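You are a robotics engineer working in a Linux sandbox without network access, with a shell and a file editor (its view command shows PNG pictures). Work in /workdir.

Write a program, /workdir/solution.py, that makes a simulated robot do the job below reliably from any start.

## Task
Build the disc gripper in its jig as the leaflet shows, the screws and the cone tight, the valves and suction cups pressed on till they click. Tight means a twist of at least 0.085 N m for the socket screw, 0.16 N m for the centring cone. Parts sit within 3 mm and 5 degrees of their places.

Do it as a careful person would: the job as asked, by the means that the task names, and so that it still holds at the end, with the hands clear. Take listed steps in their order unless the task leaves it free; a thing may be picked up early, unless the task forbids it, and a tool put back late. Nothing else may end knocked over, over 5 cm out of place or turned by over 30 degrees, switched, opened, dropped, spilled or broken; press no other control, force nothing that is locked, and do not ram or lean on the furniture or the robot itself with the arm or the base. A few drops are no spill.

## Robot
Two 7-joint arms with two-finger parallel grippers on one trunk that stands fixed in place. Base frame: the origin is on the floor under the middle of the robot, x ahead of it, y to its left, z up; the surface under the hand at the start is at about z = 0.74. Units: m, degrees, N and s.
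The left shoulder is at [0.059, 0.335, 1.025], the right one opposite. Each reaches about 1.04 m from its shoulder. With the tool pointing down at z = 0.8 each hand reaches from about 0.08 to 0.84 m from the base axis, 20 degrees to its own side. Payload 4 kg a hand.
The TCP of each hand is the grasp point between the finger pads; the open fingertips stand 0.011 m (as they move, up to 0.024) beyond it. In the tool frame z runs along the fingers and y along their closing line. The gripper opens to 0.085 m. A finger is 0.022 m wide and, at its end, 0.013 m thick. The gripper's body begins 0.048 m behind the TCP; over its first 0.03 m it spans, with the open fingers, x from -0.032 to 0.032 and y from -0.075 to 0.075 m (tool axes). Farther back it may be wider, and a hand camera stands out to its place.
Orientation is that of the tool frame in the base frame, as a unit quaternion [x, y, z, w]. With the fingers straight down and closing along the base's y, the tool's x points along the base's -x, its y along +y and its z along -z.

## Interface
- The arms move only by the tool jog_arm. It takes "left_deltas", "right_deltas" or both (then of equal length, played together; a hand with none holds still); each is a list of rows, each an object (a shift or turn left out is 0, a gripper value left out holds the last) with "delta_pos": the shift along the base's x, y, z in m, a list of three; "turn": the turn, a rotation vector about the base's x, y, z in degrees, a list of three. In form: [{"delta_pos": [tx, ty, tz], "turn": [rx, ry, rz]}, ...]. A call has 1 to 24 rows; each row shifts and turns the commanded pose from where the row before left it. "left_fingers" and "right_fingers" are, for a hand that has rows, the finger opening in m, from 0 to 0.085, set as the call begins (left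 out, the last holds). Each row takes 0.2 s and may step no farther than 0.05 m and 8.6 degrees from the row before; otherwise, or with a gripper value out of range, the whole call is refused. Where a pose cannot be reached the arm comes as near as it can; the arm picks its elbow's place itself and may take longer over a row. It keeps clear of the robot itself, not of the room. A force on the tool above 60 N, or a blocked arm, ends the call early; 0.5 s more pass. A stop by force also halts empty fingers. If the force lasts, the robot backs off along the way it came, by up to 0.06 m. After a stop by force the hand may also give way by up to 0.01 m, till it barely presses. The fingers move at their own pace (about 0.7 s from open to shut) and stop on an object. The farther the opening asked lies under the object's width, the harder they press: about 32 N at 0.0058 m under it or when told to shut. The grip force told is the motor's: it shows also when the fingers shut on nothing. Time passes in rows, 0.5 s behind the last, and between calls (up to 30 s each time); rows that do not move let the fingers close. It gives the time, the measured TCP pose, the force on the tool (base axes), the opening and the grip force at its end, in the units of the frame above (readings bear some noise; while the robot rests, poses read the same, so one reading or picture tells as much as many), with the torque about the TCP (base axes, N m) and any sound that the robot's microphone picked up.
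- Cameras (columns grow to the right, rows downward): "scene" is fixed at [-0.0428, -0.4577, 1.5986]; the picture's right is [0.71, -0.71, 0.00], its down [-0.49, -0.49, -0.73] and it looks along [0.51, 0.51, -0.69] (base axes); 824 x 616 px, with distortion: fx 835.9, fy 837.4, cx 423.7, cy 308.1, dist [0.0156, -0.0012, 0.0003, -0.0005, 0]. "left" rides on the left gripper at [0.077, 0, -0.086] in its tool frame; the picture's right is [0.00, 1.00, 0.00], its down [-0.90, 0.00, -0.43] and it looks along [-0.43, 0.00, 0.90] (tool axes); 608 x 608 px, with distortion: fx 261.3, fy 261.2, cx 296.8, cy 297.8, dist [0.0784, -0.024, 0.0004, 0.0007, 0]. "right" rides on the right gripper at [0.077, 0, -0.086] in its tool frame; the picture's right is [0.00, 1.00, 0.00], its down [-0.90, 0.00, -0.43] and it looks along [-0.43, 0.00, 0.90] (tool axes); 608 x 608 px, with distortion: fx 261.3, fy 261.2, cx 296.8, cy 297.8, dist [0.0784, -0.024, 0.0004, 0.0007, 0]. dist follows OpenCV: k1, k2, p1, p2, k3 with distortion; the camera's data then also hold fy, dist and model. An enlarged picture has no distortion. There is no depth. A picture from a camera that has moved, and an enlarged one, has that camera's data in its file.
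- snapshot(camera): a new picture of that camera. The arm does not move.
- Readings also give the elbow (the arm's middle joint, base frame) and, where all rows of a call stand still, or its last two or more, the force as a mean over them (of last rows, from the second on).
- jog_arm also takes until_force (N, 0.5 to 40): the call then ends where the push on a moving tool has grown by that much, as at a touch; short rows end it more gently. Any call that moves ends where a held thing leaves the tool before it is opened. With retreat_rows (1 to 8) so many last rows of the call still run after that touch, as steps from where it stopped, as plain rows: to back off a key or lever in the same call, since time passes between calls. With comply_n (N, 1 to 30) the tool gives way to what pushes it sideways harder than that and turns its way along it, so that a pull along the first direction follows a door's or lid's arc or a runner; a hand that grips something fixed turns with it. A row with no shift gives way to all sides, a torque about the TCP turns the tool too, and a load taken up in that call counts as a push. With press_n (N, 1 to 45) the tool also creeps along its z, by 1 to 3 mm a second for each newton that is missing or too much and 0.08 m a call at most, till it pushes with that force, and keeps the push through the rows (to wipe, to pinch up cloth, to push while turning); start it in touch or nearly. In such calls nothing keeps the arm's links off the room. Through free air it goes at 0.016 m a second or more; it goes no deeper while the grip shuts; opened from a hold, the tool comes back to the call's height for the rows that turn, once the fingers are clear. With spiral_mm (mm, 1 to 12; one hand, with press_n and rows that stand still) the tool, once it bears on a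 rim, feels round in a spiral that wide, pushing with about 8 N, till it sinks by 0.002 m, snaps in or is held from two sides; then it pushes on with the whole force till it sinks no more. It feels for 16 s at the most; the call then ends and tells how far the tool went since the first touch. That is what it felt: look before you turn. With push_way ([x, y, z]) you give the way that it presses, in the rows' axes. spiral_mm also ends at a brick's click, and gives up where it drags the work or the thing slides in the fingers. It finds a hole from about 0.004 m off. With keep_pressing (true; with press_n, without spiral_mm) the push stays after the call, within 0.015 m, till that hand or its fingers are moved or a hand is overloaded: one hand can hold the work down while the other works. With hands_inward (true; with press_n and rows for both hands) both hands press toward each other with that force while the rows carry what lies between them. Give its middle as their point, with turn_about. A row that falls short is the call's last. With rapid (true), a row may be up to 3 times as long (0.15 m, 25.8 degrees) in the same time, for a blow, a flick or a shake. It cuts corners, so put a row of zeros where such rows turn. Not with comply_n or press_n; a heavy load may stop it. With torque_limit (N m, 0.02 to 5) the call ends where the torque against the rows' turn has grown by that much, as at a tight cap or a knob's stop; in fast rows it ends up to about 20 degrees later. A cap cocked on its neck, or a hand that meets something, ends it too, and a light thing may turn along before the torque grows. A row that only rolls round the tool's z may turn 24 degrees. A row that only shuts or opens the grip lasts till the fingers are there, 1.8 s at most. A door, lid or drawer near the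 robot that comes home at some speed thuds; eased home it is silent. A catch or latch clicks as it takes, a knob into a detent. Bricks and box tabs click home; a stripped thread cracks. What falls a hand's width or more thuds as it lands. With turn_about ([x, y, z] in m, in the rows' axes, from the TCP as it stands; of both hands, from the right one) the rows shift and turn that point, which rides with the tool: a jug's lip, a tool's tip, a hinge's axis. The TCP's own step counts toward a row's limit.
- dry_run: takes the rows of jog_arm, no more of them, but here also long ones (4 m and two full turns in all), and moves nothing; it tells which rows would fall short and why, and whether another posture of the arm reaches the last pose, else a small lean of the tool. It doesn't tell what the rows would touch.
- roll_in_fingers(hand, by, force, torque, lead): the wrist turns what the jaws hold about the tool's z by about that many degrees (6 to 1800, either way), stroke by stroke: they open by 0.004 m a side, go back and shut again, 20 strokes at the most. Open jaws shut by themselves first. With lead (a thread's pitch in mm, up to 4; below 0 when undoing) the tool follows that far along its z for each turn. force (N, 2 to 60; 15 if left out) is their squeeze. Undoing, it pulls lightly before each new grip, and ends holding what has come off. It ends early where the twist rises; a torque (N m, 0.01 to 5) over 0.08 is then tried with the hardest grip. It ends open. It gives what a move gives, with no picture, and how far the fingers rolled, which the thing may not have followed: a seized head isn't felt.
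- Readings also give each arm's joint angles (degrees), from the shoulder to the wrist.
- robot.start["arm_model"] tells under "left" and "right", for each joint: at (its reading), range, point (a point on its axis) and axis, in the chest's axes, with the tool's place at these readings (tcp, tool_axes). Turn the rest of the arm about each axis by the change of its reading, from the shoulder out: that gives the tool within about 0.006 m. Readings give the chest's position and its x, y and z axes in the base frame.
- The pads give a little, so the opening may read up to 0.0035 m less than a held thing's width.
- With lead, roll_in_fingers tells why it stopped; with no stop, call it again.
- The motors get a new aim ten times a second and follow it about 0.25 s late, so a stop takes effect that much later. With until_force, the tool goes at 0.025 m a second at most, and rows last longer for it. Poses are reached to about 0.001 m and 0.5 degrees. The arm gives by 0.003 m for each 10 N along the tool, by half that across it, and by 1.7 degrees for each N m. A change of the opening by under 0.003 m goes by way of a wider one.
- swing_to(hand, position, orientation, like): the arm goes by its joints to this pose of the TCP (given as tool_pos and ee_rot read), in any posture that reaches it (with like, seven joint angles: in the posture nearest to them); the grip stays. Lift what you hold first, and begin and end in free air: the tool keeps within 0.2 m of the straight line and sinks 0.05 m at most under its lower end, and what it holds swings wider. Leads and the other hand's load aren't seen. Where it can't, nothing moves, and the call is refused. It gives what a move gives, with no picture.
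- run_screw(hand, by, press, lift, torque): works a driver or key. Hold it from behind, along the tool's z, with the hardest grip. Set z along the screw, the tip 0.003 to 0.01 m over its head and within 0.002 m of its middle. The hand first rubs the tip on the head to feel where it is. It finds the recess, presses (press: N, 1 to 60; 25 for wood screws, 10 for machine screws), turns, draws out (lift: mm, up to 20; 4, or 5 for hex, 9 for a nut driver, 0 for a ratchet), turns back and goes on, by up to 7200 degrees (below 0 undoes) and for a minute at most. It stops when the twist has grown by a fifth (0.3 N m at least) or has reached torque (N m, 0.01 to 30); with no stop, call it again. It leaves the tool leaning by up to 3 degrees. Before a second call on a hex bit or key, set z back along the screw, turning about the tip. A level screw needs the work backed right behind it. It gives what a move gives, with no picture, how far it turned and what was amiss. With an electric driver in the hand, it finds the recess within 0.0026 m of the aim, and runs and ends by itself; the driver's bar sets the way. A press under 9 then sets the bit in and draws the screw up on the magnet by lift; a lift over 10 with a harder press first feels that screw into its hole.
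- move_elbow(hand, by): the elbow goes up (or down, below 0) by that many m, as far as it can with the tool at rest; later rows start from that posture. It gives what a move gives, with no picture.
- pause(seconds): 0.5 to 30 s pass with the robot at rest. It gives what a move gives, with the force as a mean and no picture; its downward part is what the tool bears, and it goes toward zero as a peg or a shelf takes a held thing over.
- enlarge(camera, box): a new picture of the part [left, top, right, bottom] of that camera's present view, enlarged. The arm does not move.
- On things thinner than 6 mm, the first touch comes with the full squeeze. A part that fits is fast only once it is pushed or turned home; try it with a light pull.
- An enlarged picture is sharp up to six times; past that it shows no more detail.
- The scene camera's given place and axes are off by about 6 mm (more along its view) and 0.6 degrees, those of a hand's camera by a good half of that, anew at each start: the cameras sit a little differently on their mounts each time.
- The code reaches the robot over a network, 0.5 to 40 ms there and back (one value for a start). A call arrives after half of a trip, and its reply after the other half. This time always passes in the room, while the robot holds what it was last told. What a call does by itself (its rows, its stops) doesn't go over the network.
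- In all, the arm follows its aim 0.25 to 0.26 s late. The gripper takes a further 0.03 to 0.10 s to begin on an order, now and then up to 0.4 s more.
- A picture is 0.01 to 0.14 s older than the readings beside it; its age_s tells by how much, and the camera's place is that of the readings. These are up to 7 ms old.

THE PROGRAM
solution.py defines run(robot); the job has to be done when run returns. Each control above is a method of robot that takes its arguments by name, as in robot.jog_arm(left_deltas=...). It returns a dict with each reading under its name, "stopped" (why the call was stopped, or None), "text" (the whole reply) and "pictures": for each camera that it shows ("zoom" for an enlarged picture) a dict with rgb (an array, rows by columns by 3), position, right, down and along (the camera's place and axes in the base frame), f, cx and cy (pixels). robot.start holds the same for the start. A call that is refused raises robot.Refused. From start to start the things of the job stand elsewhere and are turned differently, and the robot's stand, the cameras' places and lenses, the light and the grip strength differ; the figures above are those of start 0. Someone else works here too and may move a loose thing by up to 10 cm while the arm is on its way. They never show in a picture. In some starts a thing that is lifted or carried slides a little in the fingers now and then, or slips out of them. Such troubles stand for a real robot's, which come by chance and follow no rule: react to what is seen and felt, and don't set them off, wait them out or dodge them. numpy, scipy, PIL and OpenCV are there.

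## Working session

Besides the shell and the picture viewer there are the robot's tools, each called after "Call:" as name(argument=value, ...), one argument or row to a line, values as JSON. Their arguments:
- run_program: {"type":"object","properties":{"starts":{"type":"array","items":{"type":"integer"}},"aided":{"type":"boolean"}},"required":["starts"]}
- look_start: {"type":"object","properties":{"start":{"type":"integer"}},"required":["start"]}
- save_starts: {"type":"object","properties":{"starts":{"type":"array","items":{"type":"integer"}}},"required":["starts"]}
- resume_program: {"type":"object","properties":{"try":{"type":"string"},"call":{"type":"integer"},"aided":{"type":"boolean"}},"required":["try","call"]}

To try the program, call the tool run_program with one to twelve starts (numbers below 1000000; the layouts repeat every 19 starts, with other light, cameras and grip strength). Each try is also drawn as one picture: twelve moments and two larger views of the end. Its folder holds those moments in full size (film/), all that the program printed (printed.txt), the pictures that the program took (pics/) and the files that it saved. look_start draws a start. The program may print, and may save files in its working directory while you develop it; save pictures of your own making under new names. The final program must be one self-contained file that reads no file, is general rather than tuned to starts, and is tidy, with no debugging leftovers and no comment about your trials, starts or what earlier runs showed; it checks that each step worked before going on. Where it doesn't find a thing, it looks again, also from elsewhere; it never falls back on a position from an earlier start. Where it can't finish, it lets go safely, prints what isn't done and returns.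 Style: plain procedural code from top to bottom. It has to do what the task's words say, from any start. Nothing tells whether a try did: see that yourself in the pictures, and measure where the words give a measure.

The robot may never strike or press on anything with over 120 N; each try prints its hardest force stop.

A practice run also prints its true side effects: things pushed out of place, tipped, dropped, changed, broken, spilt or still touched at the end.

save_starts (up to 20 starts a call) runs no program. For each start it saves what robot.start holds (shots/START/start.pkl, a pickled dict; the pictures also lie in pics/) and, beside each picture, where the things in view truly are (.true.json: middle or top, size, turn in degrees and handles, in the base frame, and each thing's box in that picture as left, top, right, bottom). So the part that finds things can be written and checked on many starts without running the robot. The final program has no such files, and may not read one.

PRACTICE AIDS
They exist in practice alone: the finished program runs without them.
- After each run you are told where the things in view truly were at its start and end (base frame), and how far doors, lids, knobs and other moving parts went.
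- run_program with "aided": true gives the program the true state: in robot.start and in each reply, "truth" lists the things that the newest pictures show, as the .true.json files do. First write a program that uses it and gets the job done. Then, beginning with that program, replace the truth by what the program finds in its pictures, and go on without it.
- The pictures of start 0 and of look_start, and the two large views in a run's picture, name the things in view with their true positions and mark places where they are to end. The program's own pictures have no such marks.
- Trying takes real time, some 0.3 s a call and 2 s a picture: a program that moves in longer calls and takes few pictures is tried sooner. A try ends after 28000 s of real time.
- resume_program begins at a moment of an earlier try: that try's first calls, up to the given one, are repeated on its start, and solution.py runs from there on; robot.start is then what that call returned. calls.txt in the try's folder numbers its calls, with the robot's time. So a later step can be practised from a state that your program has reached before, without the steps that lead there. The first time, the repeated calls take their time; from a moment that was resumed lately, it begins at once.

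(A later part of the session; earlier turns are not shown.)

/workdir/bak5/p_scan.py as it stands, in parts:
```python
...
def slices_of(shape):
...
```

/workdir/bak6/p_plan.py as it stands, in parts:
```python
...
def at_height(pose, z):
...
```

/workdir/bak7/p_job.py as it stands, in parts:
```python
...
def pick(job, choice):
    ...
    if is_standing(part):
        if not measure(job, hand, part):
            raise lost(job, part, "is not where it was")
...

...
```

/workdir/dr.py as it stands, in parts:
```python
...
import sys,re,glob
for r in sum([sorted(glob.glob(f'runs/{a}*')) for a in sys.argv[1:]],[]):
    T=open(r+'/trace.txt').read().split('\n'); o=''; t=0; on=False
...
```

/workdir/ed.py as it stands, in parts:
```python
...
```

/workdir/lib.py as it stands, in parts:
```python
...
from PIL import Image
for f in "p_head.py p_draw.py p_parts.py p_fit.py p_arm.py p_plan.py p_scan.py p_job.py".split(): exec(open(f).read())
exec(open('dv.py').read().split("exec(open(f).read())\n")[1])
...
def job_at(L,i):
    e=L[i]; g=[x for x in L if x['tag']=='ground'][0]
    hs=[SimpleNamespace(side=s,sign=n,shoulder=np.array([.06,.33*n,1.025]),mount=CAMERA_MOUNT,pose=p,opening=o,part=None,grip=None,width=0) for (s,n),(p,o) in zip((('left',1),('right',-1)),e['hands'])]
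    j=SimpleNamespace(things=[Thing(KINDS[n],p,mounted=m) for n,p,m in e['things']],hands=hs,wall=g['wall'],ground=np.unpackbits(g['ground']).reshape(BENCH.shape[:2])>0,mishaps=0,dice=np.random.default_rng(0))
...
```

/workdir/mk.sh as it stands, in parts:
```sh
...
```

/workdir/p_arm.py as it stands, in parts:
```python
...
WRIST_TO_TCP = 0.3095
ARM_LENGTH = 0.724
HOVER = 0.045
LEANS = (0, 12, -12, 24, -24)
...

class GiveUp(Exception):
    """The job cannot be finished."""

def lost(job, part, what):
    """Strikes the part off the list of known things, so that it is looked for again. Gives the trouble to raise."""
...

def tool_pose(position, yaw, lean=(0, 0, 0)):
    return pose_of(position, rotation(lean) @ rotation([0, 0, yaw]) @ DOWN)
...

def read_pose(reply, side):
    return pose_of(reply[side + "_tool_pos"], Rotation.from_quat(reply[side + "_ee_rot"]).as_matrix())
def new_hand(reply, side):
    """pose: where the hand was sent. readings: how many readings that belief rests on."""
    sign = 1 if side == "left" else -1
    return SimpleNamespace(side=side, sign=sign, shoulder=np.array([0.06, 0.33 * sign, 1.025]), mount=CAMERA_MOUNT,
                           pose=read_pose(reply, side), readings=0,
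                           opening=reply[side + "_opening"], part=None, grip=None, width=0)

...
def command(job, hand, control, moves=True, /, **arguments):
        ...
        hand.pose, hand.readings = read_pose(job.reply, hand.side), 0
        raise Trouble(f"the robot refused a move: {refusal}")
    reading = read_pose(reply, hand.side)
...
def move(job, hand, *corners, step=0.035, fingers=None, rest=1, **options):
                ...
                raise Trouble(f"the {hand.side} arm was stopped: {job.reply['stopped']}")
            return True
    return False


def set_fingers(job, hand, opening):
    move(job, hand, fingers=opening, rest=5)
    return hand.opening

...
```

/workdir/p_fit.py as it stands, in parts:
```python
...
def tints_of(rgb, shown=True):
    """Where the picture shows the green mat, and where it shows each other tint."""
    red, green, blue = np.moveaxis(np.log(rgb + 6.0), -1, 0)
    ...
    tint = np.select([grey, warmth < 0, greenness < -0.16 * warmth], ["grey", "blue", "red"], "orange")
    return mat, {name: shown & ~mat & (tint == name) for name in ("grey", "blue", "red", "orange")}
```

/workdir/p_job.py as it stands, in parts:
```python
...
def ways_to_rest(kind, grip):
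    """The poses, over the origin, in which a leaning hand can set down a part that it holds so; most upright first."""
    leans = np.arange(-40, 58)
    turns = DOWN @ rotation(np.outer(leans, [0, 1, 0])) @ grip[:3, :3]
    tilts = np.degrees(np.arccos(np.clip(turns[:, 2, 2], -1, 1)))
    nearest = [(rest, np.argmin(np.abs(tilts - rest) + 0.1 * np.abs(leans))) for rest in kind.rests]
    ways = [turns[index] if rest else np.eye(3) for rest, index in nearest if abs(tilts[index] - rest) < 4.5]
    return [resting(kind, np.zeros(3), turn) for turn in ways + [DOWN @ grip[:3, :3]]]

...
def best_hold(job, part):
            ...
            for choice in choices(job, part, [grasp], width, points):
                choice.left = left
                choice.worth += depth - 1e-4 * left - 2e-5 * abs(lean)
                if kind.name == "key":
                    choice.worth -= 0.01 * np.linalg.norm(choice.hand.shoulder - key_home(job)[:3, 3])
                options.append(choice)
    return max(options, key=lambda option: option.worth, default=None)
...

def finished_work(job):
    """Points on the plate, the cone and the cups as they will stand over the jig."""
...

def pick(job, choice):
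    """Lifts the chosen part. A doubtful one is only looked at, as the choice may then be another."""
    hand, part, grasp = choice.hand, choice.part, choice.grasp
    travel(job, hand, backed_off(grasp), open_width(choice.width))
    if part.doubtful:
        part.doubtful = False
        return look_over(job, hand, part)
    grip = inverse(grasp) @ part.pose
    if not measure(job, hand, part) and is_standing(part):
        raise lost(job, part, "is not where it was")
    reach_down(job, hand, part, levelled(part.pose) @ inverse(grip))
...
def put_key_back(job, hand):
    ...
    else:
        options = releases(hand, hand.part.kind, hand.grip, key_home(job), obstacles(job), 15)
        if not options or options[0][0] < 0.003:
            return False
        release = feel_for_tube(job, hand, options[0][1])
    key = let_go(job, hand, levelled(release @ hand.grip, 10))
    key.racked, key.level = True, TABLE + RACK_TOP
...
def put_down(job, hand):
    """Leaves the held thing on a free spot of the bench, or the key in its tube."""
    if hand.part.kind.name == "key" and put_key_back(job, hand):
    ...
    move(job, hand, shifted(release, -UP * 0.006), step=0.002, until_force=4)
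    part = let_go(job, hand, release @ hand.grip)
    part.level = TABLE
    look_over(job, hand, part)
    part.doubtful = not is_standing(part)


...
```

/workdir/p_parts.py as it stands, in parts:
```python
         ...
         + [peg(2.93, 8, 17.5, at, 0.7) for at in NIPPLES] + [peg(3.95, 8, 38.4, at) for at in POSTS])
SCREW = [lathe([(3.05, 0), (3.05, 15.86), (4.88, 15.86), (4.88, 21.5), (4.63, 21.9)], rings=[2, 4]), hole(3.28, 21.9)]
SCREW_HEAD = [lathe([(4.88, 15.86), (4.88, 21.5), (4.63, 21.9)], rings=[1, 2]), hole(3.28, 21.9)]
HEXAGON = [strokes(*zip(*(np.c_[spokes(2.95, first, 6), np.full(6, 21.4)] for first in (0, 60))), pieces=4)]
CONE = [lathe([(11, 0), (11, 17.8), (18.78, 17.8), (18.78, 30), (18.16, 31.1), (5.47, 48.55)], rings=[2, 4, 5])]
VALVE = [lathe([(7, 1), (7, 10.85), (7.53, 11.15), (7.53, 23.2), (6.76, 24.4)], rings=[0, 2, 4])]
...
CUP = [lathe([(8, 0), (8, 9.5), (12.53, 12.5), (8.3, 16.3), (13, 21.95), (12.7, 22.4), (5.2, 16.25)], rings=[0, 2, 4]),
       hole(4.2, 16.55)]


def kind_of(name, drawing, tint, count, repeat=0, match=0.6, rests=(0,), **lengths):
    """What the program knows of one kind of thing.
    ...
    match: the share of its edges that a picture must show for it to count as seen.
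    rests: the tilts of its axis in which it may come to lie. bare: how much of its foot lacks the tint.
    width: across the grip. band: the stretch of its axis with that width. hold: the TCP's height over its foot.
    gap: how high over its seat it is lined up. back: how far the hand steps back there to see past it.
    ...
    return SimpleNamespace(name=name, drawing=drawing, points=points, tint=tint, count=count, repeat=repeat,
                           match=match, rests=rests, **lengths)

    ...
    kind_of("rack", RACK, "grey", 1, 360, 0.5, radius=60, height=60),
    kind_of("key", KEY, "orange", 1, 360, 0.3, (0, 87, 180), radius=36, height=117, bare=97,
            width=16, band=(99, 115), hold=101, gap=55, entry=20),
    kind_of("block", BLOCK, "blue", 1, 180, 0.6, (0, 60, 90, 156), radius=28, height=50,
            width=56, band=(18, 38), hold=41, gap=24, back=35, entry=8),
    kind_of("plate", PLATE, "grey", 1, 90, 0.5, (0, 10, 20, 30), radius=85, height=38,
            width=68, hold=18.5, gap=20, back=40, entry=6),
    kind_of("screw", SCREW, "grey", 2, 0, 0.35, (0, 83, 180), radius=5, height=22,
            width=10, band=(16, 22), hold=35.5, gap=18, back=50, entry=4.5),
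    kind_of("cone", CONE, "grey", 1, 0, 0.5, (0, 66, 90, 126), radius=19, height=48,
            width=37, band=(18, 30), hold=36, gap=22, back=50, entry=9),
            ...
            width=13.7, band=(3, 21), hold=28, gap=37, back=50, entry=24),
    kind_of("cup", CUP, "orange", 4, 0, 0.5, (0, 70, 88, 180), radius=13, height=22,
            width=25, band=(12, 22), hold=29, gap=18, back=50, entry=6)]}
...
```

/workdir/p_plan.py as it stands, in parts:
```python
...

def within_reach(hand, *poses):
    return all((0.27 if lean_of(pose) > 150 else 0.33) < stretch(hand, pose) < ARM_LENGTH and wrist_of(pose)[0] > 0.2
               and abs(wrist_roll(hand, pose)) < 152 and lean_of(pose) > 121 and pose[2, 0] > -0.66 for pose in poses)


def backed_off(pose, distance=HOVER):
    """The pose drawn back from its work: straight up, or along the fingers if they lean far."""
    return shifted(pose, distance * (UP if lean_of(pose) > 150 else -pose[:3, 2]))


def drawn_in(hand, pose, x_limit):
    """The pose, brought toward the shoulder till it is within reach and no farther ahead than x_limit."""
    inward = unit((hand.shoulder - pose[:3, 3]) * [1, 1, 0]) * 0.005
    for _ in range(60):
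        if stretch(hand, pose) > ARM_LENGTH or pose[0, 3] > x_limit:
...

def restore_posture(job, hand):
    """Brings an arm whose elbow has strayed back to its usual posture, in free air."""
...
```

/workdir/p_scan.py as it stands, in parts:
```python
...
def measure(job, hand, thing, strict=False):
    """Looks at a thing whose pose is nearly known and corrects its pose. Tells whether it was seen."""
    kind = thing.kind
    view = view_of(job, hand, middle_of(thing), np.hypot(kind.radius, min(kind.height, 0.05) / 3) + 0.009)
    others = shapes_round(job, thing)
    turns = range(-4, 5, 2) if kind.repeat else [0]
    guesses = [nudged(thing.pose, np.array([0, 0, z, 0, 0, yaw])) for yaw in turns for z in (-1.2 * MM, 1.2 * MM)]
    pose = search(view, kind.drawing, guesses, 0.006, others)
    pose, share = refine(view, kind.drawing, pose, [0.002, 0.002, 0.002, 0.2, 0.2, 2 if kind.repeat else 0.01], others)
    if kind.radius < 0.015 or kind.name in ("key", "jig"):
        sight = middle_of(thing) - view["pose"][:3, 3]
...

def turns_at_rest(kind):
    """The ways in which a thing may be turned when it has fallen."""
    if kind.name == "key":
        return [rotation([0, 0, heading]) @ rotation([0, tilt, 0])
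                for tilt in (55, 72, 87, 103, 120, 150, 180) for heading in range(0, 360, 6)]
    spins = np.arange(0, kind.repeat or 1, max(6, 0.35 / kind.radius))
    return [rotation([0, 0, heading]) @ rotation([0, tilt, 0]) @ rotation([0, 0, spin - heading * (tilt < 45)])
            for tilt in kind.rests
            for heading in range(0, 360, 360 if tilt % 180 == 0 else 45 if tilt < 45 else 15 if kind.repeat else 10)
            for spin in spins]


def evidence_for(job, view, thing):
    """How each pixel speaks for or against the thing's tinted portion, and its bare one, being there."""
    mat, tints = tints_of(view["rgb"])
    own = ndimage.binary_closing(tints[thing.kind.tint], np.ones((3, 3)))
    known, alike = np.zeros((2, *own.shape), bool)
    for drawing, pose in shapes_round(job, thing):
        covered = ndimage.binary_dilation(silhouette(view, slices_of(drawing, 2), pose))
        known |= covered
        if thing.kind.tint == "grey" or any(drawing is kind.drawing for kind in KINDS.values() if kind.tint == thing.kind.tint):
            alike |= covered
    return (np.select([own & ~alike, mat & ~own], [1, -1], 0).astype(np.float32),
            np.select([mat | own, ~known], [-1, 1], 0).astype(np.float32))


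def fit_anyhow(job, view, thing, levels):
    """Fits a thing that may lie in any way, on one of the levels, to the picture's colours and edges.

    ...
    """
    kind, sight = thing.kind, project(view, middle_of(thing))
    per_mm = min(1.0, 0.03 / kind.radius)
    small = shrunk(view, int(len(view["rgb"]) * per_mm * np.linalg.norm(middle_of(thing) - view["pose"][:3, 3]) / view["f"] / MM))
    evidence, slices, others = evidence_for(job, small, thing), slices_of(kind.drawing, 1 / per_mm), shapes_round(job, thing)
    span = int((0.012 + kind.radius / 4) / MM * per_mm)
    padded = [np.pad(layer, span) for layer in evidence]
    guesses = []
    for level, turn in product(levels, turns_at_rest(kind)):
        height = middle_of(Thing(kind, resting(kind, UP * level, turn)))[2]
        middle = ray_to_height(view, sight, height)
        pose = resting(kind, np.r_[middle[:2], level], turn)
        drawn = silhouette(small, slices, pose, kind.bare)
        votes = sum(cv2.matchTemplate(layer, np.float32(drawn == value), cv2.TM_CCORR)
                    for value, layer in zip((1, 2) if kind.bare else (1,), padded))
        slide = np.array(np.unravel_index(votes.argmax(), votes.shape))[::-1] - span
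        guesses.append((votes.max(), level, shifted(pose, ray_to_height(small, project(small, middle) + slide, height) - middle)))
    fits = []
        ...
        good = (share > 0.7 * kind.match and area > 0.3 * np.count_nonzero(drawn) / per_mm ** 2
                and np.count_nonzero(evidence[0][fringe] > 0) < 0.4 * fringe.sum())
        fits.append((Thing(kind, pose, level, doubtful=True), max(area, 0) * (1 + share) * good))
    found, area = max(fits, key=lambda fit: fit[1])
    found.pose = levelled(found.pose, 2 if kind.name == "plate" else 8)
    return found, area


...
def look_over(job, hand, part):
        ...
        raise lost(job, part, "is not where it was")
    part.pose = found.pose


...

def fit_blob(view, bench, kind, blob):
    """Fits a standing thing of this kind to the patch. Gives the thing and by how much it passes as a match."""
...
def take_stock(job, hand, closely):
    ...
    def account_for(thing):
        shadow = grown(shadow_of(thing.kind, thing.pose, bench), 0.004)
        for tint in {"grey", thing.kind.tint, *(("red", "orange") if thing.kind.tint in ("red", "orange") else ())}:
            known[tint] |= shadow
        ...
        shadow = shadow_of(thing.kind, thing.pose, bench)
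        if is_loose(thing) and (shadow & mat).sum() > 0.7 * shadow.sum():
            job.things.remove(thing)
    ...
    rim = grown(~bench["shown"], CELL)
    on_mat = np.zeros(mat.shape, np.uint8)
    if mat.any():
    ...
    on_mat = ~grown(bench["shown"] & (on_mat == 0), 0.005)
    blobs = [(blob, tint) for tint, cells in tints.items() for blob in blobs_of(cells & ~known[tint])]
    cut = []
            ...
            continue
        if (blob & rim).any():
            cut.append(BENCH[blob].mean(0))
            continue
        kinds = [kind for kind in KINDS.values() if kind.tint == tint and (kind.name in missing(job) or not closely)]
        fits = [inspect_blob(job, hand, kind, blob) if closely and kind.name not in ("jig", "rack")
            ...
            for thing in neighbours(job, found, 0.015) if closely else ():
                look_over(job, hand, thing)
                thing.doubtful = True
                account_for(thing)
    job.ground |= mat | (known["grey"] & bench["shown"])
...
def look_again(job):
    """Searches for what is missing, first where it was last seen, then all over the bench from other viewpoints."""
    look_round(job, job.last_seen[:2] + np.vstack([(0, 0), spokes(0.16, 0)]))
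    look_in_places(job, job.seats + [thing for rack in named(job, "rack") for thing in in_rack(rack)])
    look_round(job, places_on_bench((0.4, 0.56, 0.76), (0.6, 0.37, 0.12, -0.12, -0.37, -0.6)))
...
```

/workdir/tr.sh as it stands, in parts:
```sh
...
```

View /tmp/a.png

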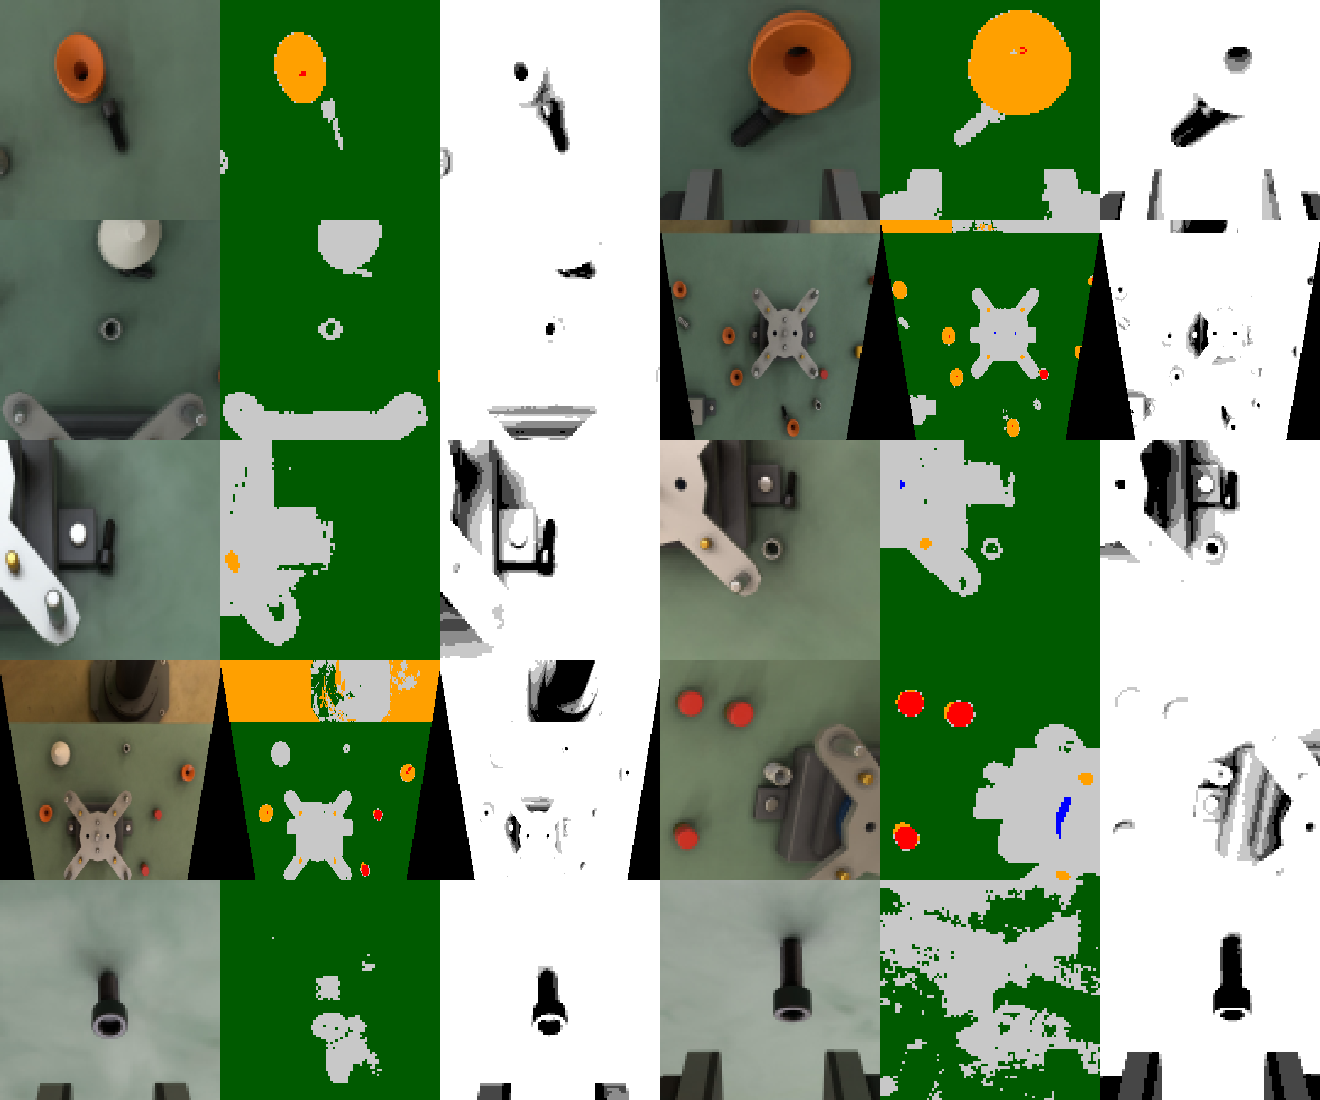

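```bash
cd /workdir && cat > /tmp/e2.py <<'E'
import sys; sys.path.insert(0,'/workdir')
from ed import *
# ---- parts
sub('p_parts.py','(5.47, 48.55)], rings=[2, 4, 5])]','(5.47, 48.55)], rings=[2, 4, 5]),\n        hole(10.2, 0.3), hole(5.1, 0.3)]'.replace('0.3','0'))
sub('p_parts.py','       hole(4.2, 16.55)]','       hole(4.2, 16.55), hole(4.1, 0)]')
sub('p_parts.py','kind_of("screw", SCREW, "grey"','kind_of("screw", SCREW, "black"')
sub('p_parts.py','(0, 70, 88, 180), radius=13','(0, 90, 180), radius=13')
# ---- fit
sub('p_fit.py','''"""Where the picture shows the green mat, and where it shows each other tint."""''','''"""Where the picture shows the green mat, and where it shows each other tint. Black goes by brightness alone."""''')
sub('p_fit.py','''    return mat, {name: shown & ~mat & (tint == name) for name in ("grey", "blue", "red", "orange")}
''','''    tints = {name: shown & ~mat & (tint == name) for name in ("grey", "blue", "red", "orange")}
    brightness = rgb.mean(2)
    return mat, {**tints, "black": shown & (brightness < 0.45 * np.median(brightness[mat if mat.any() else shown]))}
''')
# ---- arm
between('p_arm.py','def lost(','def tool_pose','''def forget(job, part):
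    """Strikes the part off the list of known things, so that it is looked for again."""
    job.things.remove(part)
    job.last_seen = middle_of(part)


def lost(job, part, what):
    forget(job, part)
    return Trouble(f"the {part.kind.name} {what}")


''')
sub('p_arm.py','ARM_LENGTH = 0.724\n','UPPER_ARM, FOREARM = 0.421, 0.314\nARM_LENGTH = 0.724\n')
sub('p_arm.py','''def read_pose(''','''def wrist_bend(hand, pose):
    """The angle between forearm and fingers, with the elbow up."""
    length, line = stretch(hand, pose), unit(wrist_of(pose) - hand.shoulder)
    along = (FOREARM ** 2 + length ** 2 - UPPER_ARM ** 2) / (2 * length * FOREARM)
    forearm = line * along - unit(UP - line[2] * line) * np.sqrt(1 - along ** 2)
    return np.degrees(np.arccos(forearm @ pose[:3, 2]))


def read_pose(''')
sub('p_arm.py','''"""pose: where the hand was sent. readings: how many readings that belief rests on."""''','''"""pose: where the hand was sent. readings: how many readings that belief rests on. missed: poses it fell short of."""''')
sub('p_arm.py','pose=read_pose(reply, side), readings=0,\n','pose=read_pose(reply, side), readings=0, missed=[],\n')
sub('p_arm.py','''            return True
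    return False


def set_fingers''','''            return True
        if "out of reach" in job.reply["text"]:
            break
    return False


def set_fingers''')
# ---- plan
between('p_plan.py','def within_reach','def backed_off','''def within_reach(hand, *poses):
    """Whether the arm's joints allow the poses, clear of the trunk and of the other arm."""
    def allowed(pose):
        wrist = wrist_of(pose)
        return ((0.27 if lean_of(pose) > 150 else 0.33) < stretch(hand, pose) < ARM_LENGTH
                and lean_of(pose) > 121 and pose[2, 0] > -0.66
                and abs(wrist_roll(hand, pose)) < 152 and wrist_bend(hand, pose) < 106
                and wrist[0] > 0.2 and np.hypot(wrist[0] - 0.2, wrist[1] + 0.4 * hand.sign) > 0.25
                and all((np.abs(difference(pose, other)) > [0.03] * 3 + [20] * 3).any() for other in hand.missed))

    return all(allowed(pose) for pose in poses)


''')
between('p_plan.py','def restore_posture',None,'''def has_strayed(job, hand):
    """Whether shoulder or wrist have gone through their straight poses, and so work near the ends of their travel."""
    joints = job.reply[hand.side + "_joint angles"]
    return joints[1] < -15 or abs(joints[2]) > 80 or joints[5] < 0 and lean_of(hand.pose) > 150


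def restore_posture(job, hand):
    """Brings the arm back to its usual posture, in free air."""
    high = at_height(hand.pose, max(hand.pose[2, 3], 1.02))
    move(job, hand, drawn_in(hand, at_height(hand.pose, max(hand.pose[2, 3], 0.92)), np.inf), drawn_in(hand, high, 0.45))
    usual = [-5, 20, -30, 95, 10, 70, 120] if hand.side == "left" else [-30, 25, -55, 95, 22, 72, 150]
    for x, y, z, yaw in ((0.45, 0.3, 1.05, 30), (0.5, 0.1, 1.1, 160), (0.45, 0.5, 1.15, 100)):
        pose = tool_pose([x, y * hand.sign, z], yaw * hand.sign)
        try:
            return command(job, hand, "swing_to", hand=hand.side, position=pose[:3, 3].tolist(),
                           orientation=Rotation.from_matrix(pose[:3, :3]).as_quat().tolist(), like=usual)
        except Refusal:
            move(job, hand, pose)


def travel(job, hand, target, fingers=None):
    """Takes the hand to the target, after the other hand has made room."""
    for other in job.hands:
        if other is not hand and np.linalg.norm(other.pose[:3, 3] - parked(other)[:3, 3]) > 0.02 \\
                and np.abs(parked(hand) - target).max() > 1e-6:
            travel(job, other, parked(other))
    for attempt in range(2):
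        if attempt or hand.part is None and has_strayed(job, hand):
            restore_posture(job, hand)
        opening = hand.opening if fingers is None else max(hand.opening, fingers)
        corners = route(job, hand, target, opening)
        if fingers is not None and clearance(obstacles(job), hand.pose, opening) < 0.005:
            move(job, hand, corners[0], rest=0)
        move(job, hand, *corners, fingers=fingers, step=0.025 if hand.part else 0.04)
        miss = difference(hand.pose, target)
        awkward = not attempt and hand.part is None and target[2, 3] < 0.97 and has_strayed(job, hand)
        if np.linalg.norm(miss[:3]) < 0.006 and np.linalg.norm(miss[3:]) < 1.5 and not awkward:
            return
    hand.missed.append(target)
    raise Trouble(f"the {hand.side} arm does not reach {target[:3, 3].round(3)}")


def parked(hand):
    return tool_pose([0.4, 0.53 * hand.sign, 0.98], 75 * hand.sign)
''')
sub('p_arm.py','''class GiveUp(''','''class Refusal(Trouble):
    """The robot has refused a call, and nothing has moved."""


class GiveUp(''')
sub('p_arm.py','raise Trouble(f"the robot refused','raise Refusal(f"the robot refused')
# ---- scan
sub('p_scan.py','''    turns = range(-4, 5, 2) if kind.repeat else [0]
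''','''    has_yaw = kind.repeat or abs(lean_of(thing.pose) - 90) < 60
    turns = range(-4, 5, 2) if has_yaw else [0]
''')
sub('p_scan.py','0.2, 0.2, 2 if kind.repeat else 0.01], others)\n    if kind.radius < 0.015 or kind.name in ("key", "jig"):','0.2, 0.2, 2 if has_yaw else 0.01], others)\n    if kind.radius < 0.015 or kind.name in ("key", "jig"):')
between('p_scan.py','def evidence_for','def fit_anyhow','''def evidence_for(job, view, thing):
    """How each pixel speaks for or against the thing's tinted portion, and its bare one, being there."""
    mat, tints = tints_of(view["rgb"])
    tint = thing.kind.tint
    own = ndimage.binary_fill_holes(ndimage.binary_closing(tints[tint], np.ones((3, 3))))
    known, alike = np.zeros((2, *own.shape), bool)
    for drawing, pose in shapes_round(job, thing):
        covered = ndimage.binary_dilation(silhouette(view, slices_of(drawing, 2), pose))
        known |= covered
        if tint in ("grey", "black") or any(drawing is kind.drawing for kind in KINDS.values() if kind.tint == tint):
            alike |= covered
    return (np.select([own & ~alike, mat & ~own], [1, -1], 0).astype(np.float32),
            np.select([mat | own, ~known], [-1, 1], 0).astype(np.float32))


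''')
sub('p_scan.py','''                and np.count_nonzero(evidence[0][fringe] > 0) < 0.4 * fringe.sum())
        fits.append((Thing(kind, pose, level, doubtful=True), max(area, 0) * (1 + share) * good))
''','''                and np.mean(np.maximum(*evidence)[fringe] > 0) < 0.5)
        fits.append((Thing(kind, pose, level), max(area, 0) * (0.4 + share) * good))
''')
sub('p_scan.py','''    found.pose = levelled(found.pose, 2 if kind.name == "plate" else 8)
''','''    found.pose = levelled(found.pose, 2 if kind.name == "plate" else 8)
    found.doubtful = kind.name == "screw" and abs(lean_of(found.pose) - 90) > 60
''')
sub('p_scan.py','''    part.pose = found.pose
''','''    part.pose, part.doubtful = found.pose, found.doubtful
''')
sub('p_scan.py','''for tint in {"grey", thing.kind.tint,''','''for tint in {"grey", "black", thing.kind.tint,''')
between('p_scan.py','    on_mat = np.zeros(mat.shape, np.uint8)','    blobs = [(blob, tint)','''    on_mat = ~grown(bench["shown"] & ~mat_outline(mat), 0.005)
''')
sub('p_scan.py','''def fit_blob(''','''def mat_outline(mat):
    """The cells within the outline of the large patches of mat."""
    labels, _ = ndimage.label(ndimage.binary_opening(mat, np.ones((5, 5))))
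    cells = np.argwhere((labels > 0) & (np.bincount(labels.ravel())[labels] > 1000))
    inside = np.zeros(mat.shape, np.uint8)
    if len(cells):
        cv2.fillConvexPoly(inside, cv2.convexHull(cells[:, ::-1].astype(np.int32)), 1)
    return inside > 0


def fit_blob(''')
sub('p_scan.py','''                look_over(job, hand, thing)
                thing.doubtful = True
''','''                look_over(job, hand, thing)
''')
sub('p_scan.py','''        if is_loose(thing) and (shadow & mat).sum()''','''        if is_loose(thing) and (shadow & mat & ~tints["black"]).sum()''')
sub('p_scan.py','''        if (blob & rim).any():
            cut.append(BENCH[blob].mean(0))
            continue
''','''        if (blob & rim).any():
            cut += [BENCH[blob].mean(0)] if closely or tint != "black" else []
            continue
''')
# ---- job
sub('p_job.py','''        part.doubtful = False
        return look_over(job, hand, part)
''','''        look_over(job, hand, part)
        part.doubtful = False
        return
''')
sub('p_job.py','if not measure(job, hand, part) and is_standing(part):','if not measure(job, hand, part):')
sub('p_job.py','for rest in kind.rests]\n','for rest in kind.rests\n               if abs(wrap(rest, 90)) < 10]\n')
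sub('p_job.py','''    part = let_go(job, hand, release @ hand.grip)
    part.level = TABLE
    look_over(job, hand, part)
    part.doubtful = not is_standing(part)
''','''    forget(job, let_go(job, hand, release @ hand.grip))
''')
sub('p_job.py','''"""Leaves the held thing on a free spot of the bench, or the key in its tube."""''','''"""Leaves the key in its tube, or the held thing on a free spot, where it is then to be looked for."""''')
sub('p_job.py','''            pick(job, choice)
            return empty_hands(job)
''','''            pick(job, choice)
            empty_hands(job)
            return look_again(job)
''')
sub('lib.py','part=None,grip=None,width=0)','part=None,grip=None,width=0,missed=[])')
E
python3 /tmp/e2.py && ./mk.sh x_drop.py && cat > ra.py <<'E'
# ra.py KIND RUNprefix... : refit all lookout 'anyhow' entries of a kind; montage
exec(open('lib.py').read())
import multiprocessing as mp
kind=sys.argv[1]; jobs=[]; C={}
for r in sum([sorted(glob.glob(f'runs/{a}*')) for a in sys.argv[2:]],[]):
    r=r[5:]; L=C[r]=logs(r); seen=[]
    for i,e in enumerate(L):
        if e['tag']=='a '+kind and 'hands' in e and any(x['tag']=='ground' for x in L):
            top=e['view']['pose'][2,3]>1.03
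            if top or kind in('screw','cone'):
                p=np.r_[e['guess'][:2,3],top]
                if not any(np.linalg.norm(p-q)<.03 for q in seen): seen.append(p); jobs.append((r,i))
def f(a):
    r,i=a; L=C[r]; e=L[i]; j=job_at(L,i); v=vw(e); th,area=fit_anyhow(j,v,Thing(KINDS[kind],e['guess']),e['levels'])
    im=overlay(v,[(KINDS[kind].drawing,th.pose)]); c=project(v,middle_of(Thing(KINDS[kind],e['guess']))).astype(int); h=int(min(300,v['f']*size_in_view(KINDS[kind])/np.linalg.norm(th.pose[:3,3]-v['pose'][:3,3])*.9)); c=np.clip(c,h,608-h)
    im=cv2.resize(im[c[1]-h:c[1]+h,c[0]-h:c[0]+h],(190,190),interpolation=cv2.INTER_AREA); cv2.putText(im,f"{r[1:3]}/{r[9:]}:{i} t{lean_of(th.pose):.0f} a{area:.0f}",(2,14),0,.45,(255,255,0),1); return im
cv2.setNumThreads(1)
show(mp.Pool(8).map(f,jobs[:42]),7); print(len(jobs))
E
nproc; time python3 ra.py screw 030 032
```

```text
build ok
2
16
real	0m12.653s
user	0m18.795s
sys	0m0.683s
```

View /tmp/a.png

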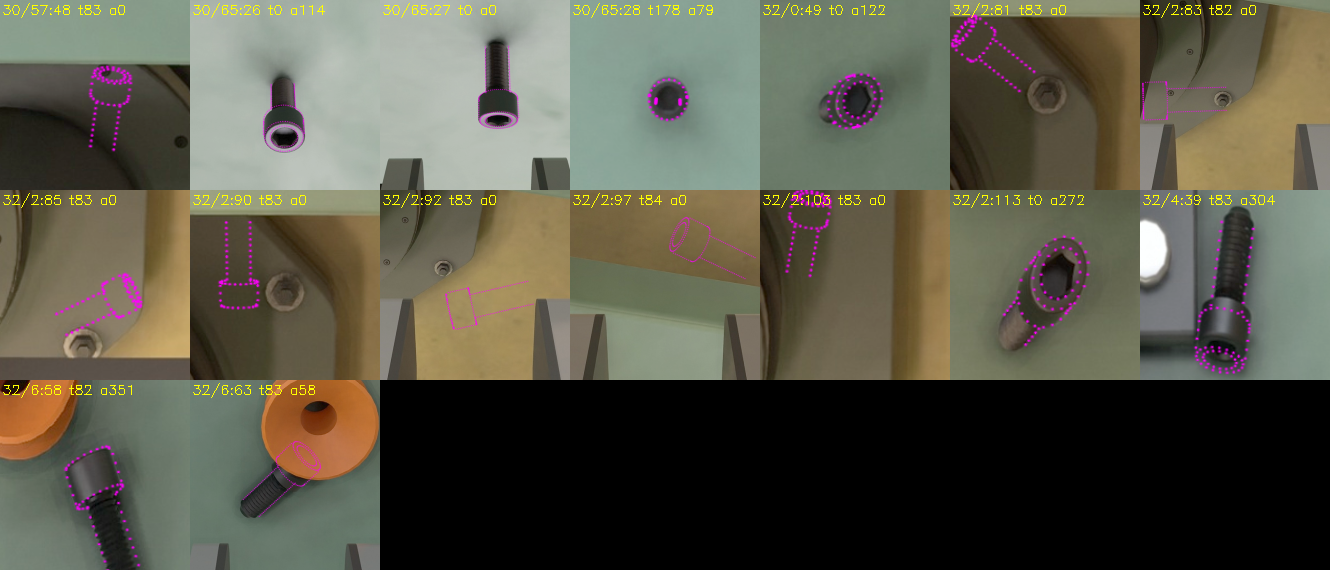

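```bash
cd /workdir && python3 - <<'E'
from ed import *
sub('p_scan.py','np.mean(np.maximum(*evidence)[fringe] > 0) < 0.5','np.mean(evidence[0][fringe] > 0) < 0.4')
sub('p_parts.py','SCREW = [lathe([(3.05, 0), (3.05, 15.86), (4.88, 15.86), (4.88, 21.5), (4.63, 21.9)], rings=[2, 4]), hole(3.28, 21.9)]','SCREW = [lathe([(2.5, 0), (3.05, 0.7), (3.05, 15.86), (4.88, 15.86), (4.88, 21.5), (4.63, 21.9)], rings=[0, 3, 5]),\n         hole(3.28, 21.9)]')
E
sed -i 's/mp.Pool(8)/mp.Pool(2)/' ra.py; python3 ra.py cone 030 032; cp /tmp/a.png /tmp/b1.png; python3 ra.py spring 030 032; cp /tmp/a.png /tmp/b2.png;  python3 ra.py key 030 032; python3 -c "
from PIL import Image; import numpy as np
Image.fromarray(np.vstack([np.array(Image.open(f)) for f in ('/tmp/b1.png','/tmp/b2.png','/tmp/a.png')])).save('/tmp/a.png')"
```

```text
32
9
11
```

View /tmp/a.png

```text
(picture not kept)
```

```bash
cd /workdir && W=150 ./tr.sh 032_start0 '/anyhow key 24/,/measure key 26/' | cut -c1-130; python3 sv.py 032_start0:24 25 26 032_start2:36 37 38
```

```text
 anyhow key 24 [372.1 -174.7 751.7] tilt 84 head -83 lv 0.74 area 1321 4.5
== key None 0.0
=h key 84 (right, 11.0, 45, left, 0, w, np.float64(69.2)) 0.2
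#81 210.8 r {f0.0822} [376.8 -215.5 792.6] y-83 F [-0.1, -0.4, 0.0] o 0.0816 0.1 
 measure key 25 [1. -0.4 1.7 -0. -0. -0.5] [360.7 -73.9 741.6] 0.58 
#83 212.4 r [376.4 -215.6 792.6] y-84 F [-0.6, 0.4, 1.0] o 0.0816 0.0 
#84 214.8 r {uf6} [373.1 -183.9 760.7] y-84 F [-0.1, -0.1, 0.8] o 0.0816 0.2 
#85 216.7 r {uf3} [373.2 -183.9 757.6] y-84 F [1.0, -0.3, 1.1] o 0.0816 0.0 [TOUCH]
#86 217.4 r [374. -184.3 761. ] y-84 F [-0.3, 0.0, 0.3] o 0.0816 0.0 
#87 219.2 r {f0.0} [374. -184.3 761. ] y-84 F [0.0, -0.7, -1.3] o 0.0698 32.1 
#88 221.1 r [364.5 -102.8 775.5] y-84 F [-0.6, 0.3, -0.3] o 0.0698 32.0 
#89 226.6 r [574.2 -226.9 835.1] y-214 F [-0.3, -0.1, -0.7] o 0.0698 31.4 
#90 229.5 r [588.3 -276.3 819.7] y-280 F [0.0, -0.9, -1.2] o 0.0698 31.4 
#91 231.1 r [588.5 -276.4 806.6] y-280 F [-0.6, 0.5, 0.0] o 0.0698 31.5 
#92 236.2 r {uf3} [588.6 -276.3 765.1] y-280 F [-0.6, -0.2, -0.5] o 0.0698 31.6 
#93 238.0 r {f0.0772} [587.2 -284.3 877.1] y-280 F [-0.3, -0.8, 0.7] o 0.0782 0.0 [heard: thud]
#94 239.5 r [582.6 -312.4 911.7] y-280 F [-0.2, 0.0, -0.1] o 0.0782 0.0 
 measure key 26 [-0.5 13.6 -1.7 -0. -0. 2.3] [588.5 -276.6 765. ] 0.23 UNSEEN
```

View /tmp/a.png

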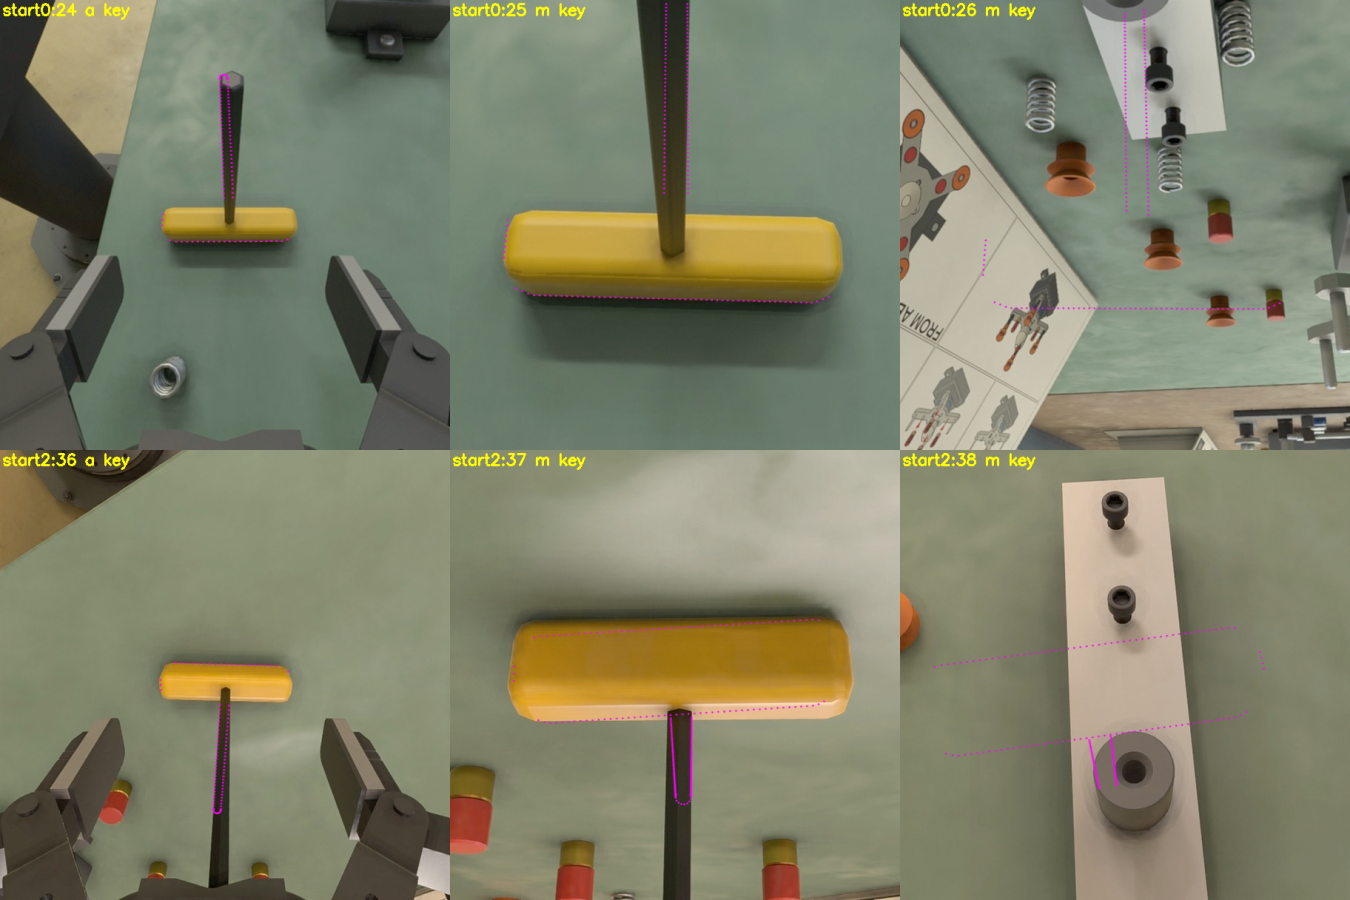

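```bash
cd /workdir && cat > /tmp/e3.py <<'E'
import sys; sys.path.insert(0,'/workdir')
from ed import *
sub('p_parts.py','match=0.6, rests=(0,), **lengths','match=0.6, rests=(0,), slants=(), **lengths')
sub('p_parts.py','''    rests: the tilts of its axis in which it may come to lie. bare: how much of its foot lacks the tint.
''','''    rests: the tilts of its axis in which it can be left on the bench. slants: others in which it may be found.
    bare: how much of its foot lacks the tint.
''')
sub('p_parts.py','match=match, rests=rests, **lengths','match=match, rests=rests, slants=slants, **lengths')
sub('p_parts.py','(0, 87, 180), radius=36','(0, 87, 180), (55, 72, 103, 120, 150), radius=36')
sub('p_parts.py','(0, 60, 90, 156), radius','(0, 90), (50, 62, 140, 156), radius')
sub('p_parts.py','(0, 10, 20, 30), radius','(0,), (10, 20, 30), radius')
sub('p_parts.py','(0, 66, 90, 126), radius','(0, 90), (126,), radius')
between('p_scan.py','def turns_at_rest','def evidence_for','''def turns_at_rest(kind):
    """The ways in which a thing may be turned when it has fallen."""
    if kind.name == "key":
        return [rotation([0, 0, heading]) @ rotation([0, tilt, 0])
                for tilt in kind.rests[1:] + kind.slants for heading in range(0, 360, 6)]
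    return [rotation([0, 0, heading]) @ rotation([0, tilt, 0]) @ rotation([0, 0, spin - heading * (tilt < 45)])
            for tilt in kind.rests + kind.slants
            for heading in range(0, 360, 360 if tilt % 180 == 0 else 45 if tilt < 45 else 15 if kind.repeat else 10)
            for spin in np.arange(0, kind.repeat or 1, max(6, 0.35 / kind.radius))]


def laid_on(view, kind, pixel, level, turn):
    """The pose of a thing that is turned like this, touches the level, and has its middle at the pixel."""
    height = middle_of(Thing(kind, resting(kind, UP * level, turn)))[2]
    return resting(kind, np.r_[ray_to_height(view, pixel, height)[:2], level], turn)


def settle(view, thing):
    """A thing that seems to lie nearly as it would on a flat floor is taken to lie just so."""
    miss = min((rest - lean_of(thing.pose) for rest in thing.kind.rests), key=abs)
    if abs(miss) < 8 and thing.kind.name != "plate":
        turn = rotation(unit(np.cross(UP, thing.pose[:3, 2])) * miss) @ thing.pose[:3, :3]
        thing.pose = laid_on(view, thing.kind, project(view, middle_of(thing)), thing.level, turn)


''')
sub('p_scan.py','kind, sight = thing.kind, project(view, middle_of(thing))\n','kind = thing.kind\n')
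sub('p_scan.py','span = int((0.012 + kind.radius / 4) / MM * per_mm)','span = int(min(0.012 + 0.7 * kind.radius, 0.033) / MM * per_mm)')
sub('p_scan.py','''    guesses = []
    for level, turn in product(levels, turns_at_rest(kind)):
        height = middle_of(Thing(kind, resting(kind, UP * level, turn)))[2]
        middle = ray_to_height(view, sight, height)
        pose = resting(kind, np.r_[middle[:2], level], turn)
        drawn = silhouette(small, slices, pose, kind.bare)
''','''    guesses, pixel = [], project(small, middle_of(thing))
    for level, turn in product(levels, turns_at_rest(kind)):
        drawn = silhouette(small, slices, laid_on(small, kind, pixel, level, turn), kind.bare)
''')
sub('p_scan.py','shifted(pose, ray_to_height(small, project(small, middle) + slide, height) - middle)))','laid_on(small, kind, pixel + slide, level, turn)))')
sub('p_scan.py','''    found.pose = levelled(found.pose, 2 if kind.name == "plate" else 8)
''','''    settle(view, found)
''')
sub('p_scan.py','''    look_round(job, job.last_seen[:2] + np.vstack([(0, 0), spokes(0.16, 0)]))
''','''    aside = spokes(min(0.025 * job.mishaps, 0.08), 137 * job.mishaps)[0]
    look_round(job, job.last_seen[:2] + aside + np.vstack([(0, 0), spokes(0.16, 0)]))
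''')
sub('p_scan.py','"""Searches for what is missing, first where it was last seen, then all over the bench from other viewpoints."""','"""Searches for what is missing, first where it was last seen, then all over the bench; each time from elsewhere."""')
sub('p_job.py','leans = np.arange(-40, 58)','leans = np.arange(-37, 54)')
sub('p_job.py','for rest in kind.rests\n               if abs(wrap(rest, 90)) < 10]\n','for rest in kind.rests]\n')
sub('p_job.py','''                choice.left = left
                choice.worth += depth - 1e-4 * left - 2e-5 * abs(lean)
                if kind.name == "key":
                    choice.worth -= 0.01 * np.linalg.norm(choice.hand.shoulder - key_home(job)[:3, 3])
''','''                stuck = kind.name == "key" and left < 2 and way_home(job, choice.hand, part, inverse(grasp) @ part.pose) is None
                choice.left = 90 if stuck else left
                choice.worth += depth - 1e-4 * choice.left - 2e-5 * abs(lean)
''')
sub('p_job.py','''def finished_work''','''def way_home(job, hand, key, grip):
    """The tool pose in which a hand that has the key by the ends of its handle stands it in its tube, if there is one."""
    options = releases(hand, key.kind, grip, key_home(job), obstacles(job, key), 15)
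    return options[0][1] if options and options[0][0] > 0.003 else None


def finished_work''')
sub('p_job.py','''        options = releases(hand, hand.part.kind, hand.grip, key_home(job), obstacles(job), 15)
        if not options or options[0][0] < 0.003:
            return False
        release = feel_for_tube(job, hand, options[0][1])
''','''        aim = way_home(job, hand, hand.part, hand.grip)
        if aim is None:
            return False
        release = feel_for_tube(job, hand, aim)
''')
E
python3 /tmp/e3.py && ./mk.sh x_drop.py && cat > cov.py <<'E'
# coverage of holds for parts that lie near the jig
exec(open('lib.py').read())
import multiprocessing as mp
L=logs('032_start4'); base=job_at(L,39); base.things=[t for t in base.things if t.mounted]
for h in base.hands: h.pose=parked(h)
jig=named(base,'jig')[0]; solid=obstacles(base); solid=solid[solid[:,2]<TABLE+.03]
from scipy.spatial import cKDTree
tree=cKDTree(solid[:,:2])
def case(s):
    rng=np.random.default_rng(s); name,tilt=[('screw',83),('spring',0),('spring',90),('valve',90),('cup',180),('cup',90),('valve',0),('cone',126)][s%8]; k=KINDS[name]
    while 1:
        xy=rng.uniform(-.095,.095,2); p=resting(k,jig.pose[:3,3]*[1,1,0]+np.r_[xy,TABLE],rotation([0,0,rng.uniform(0,360)])@rotation([0,tilt,0])); pts=transform(p,k.points); q=np.abs(pts[:,:2]-jig.pose[:2,3])
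        if not ((q[:,0]<.04)&(q[:,1]<.05)|(q[:,0]<.0125)&(q[:,1]<.074)).any() and tree.query(pts[:,:2])[0].min()<.02: break
    t=Thing(k,p); base.things.append(t); t0=time.time(); c=best_hold(base,t); base.things.remove(t)
    return name,tilt,(xy*1e3).round(),round(float(tree.query(pts[:,:2])[0].min()*1e3)),c and (round(float(np.degrees(np.arcsin(c.grasp[2,0])))),round(c.room*1e3,1)),round(time.time()-t0,1)
R=mp.Pool(2).map(case,range(96))
for i in range(8): print(R[i][:2],sum(r[4] is not None for r in R[i::8]),'/',len(R[i::8]),'t',max(r[5] for r in R[i::8]),[(*r[2].astype(int).tolist(),r[3]) for r in R[i::8] if r[4] is None][:6])
E
time python3 cov.py
```

```text
build ok
('screw', 83) 2 / 12 t 0.2 [(-31, -66, 8), (57, -60, 18), (61, 40, 10), (-65, 14, 16), (44, -74, 17), (49, 64, 10)]
('spring', 0) 8 / 12 t 1.9 [(53, 41, 7), (-47, 17, 1), (-31, -59, 4), (53, 31, 7)]
('spring', 90) 2 / 12 t 0.2 [(-67, 2, 16), (71, -32, 20), (40, 59, 2), (50, -61, 5), (52, -12, 2), (55, 63, 9)]
('valve', 90) 8 / 12 t 0.3 [(-53, 63, 12), (53, 7, 3), (-65, -17, 14), (-53, 54, 7)]
('cup', 180) 11 / 12 t 1.3 [(54, -32, 2)]
('cup', 90) 6 / 12 t 0.3 [(59, 2, 8), (61, 36, 10), (-57, 68, 14), (54, 10, 3), (-56, -36, 2), (-67, 37, 10)]
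('valve', 0) 8 / 12 t 2.1 [(63, -26, 16), (56, -15, 10), (64, -24, 17), (22, -62, 3)]
('cone', 126) 5 / 12 t 0.2 [(74, -21, 15), (-73, 29, 19), (-75, -41, 15), (-57, 68, 3), (66, -3, 13), (-55, 9, 1)]
real	0m31.981s
user	0m55.947s
sys	0m0.160s
```

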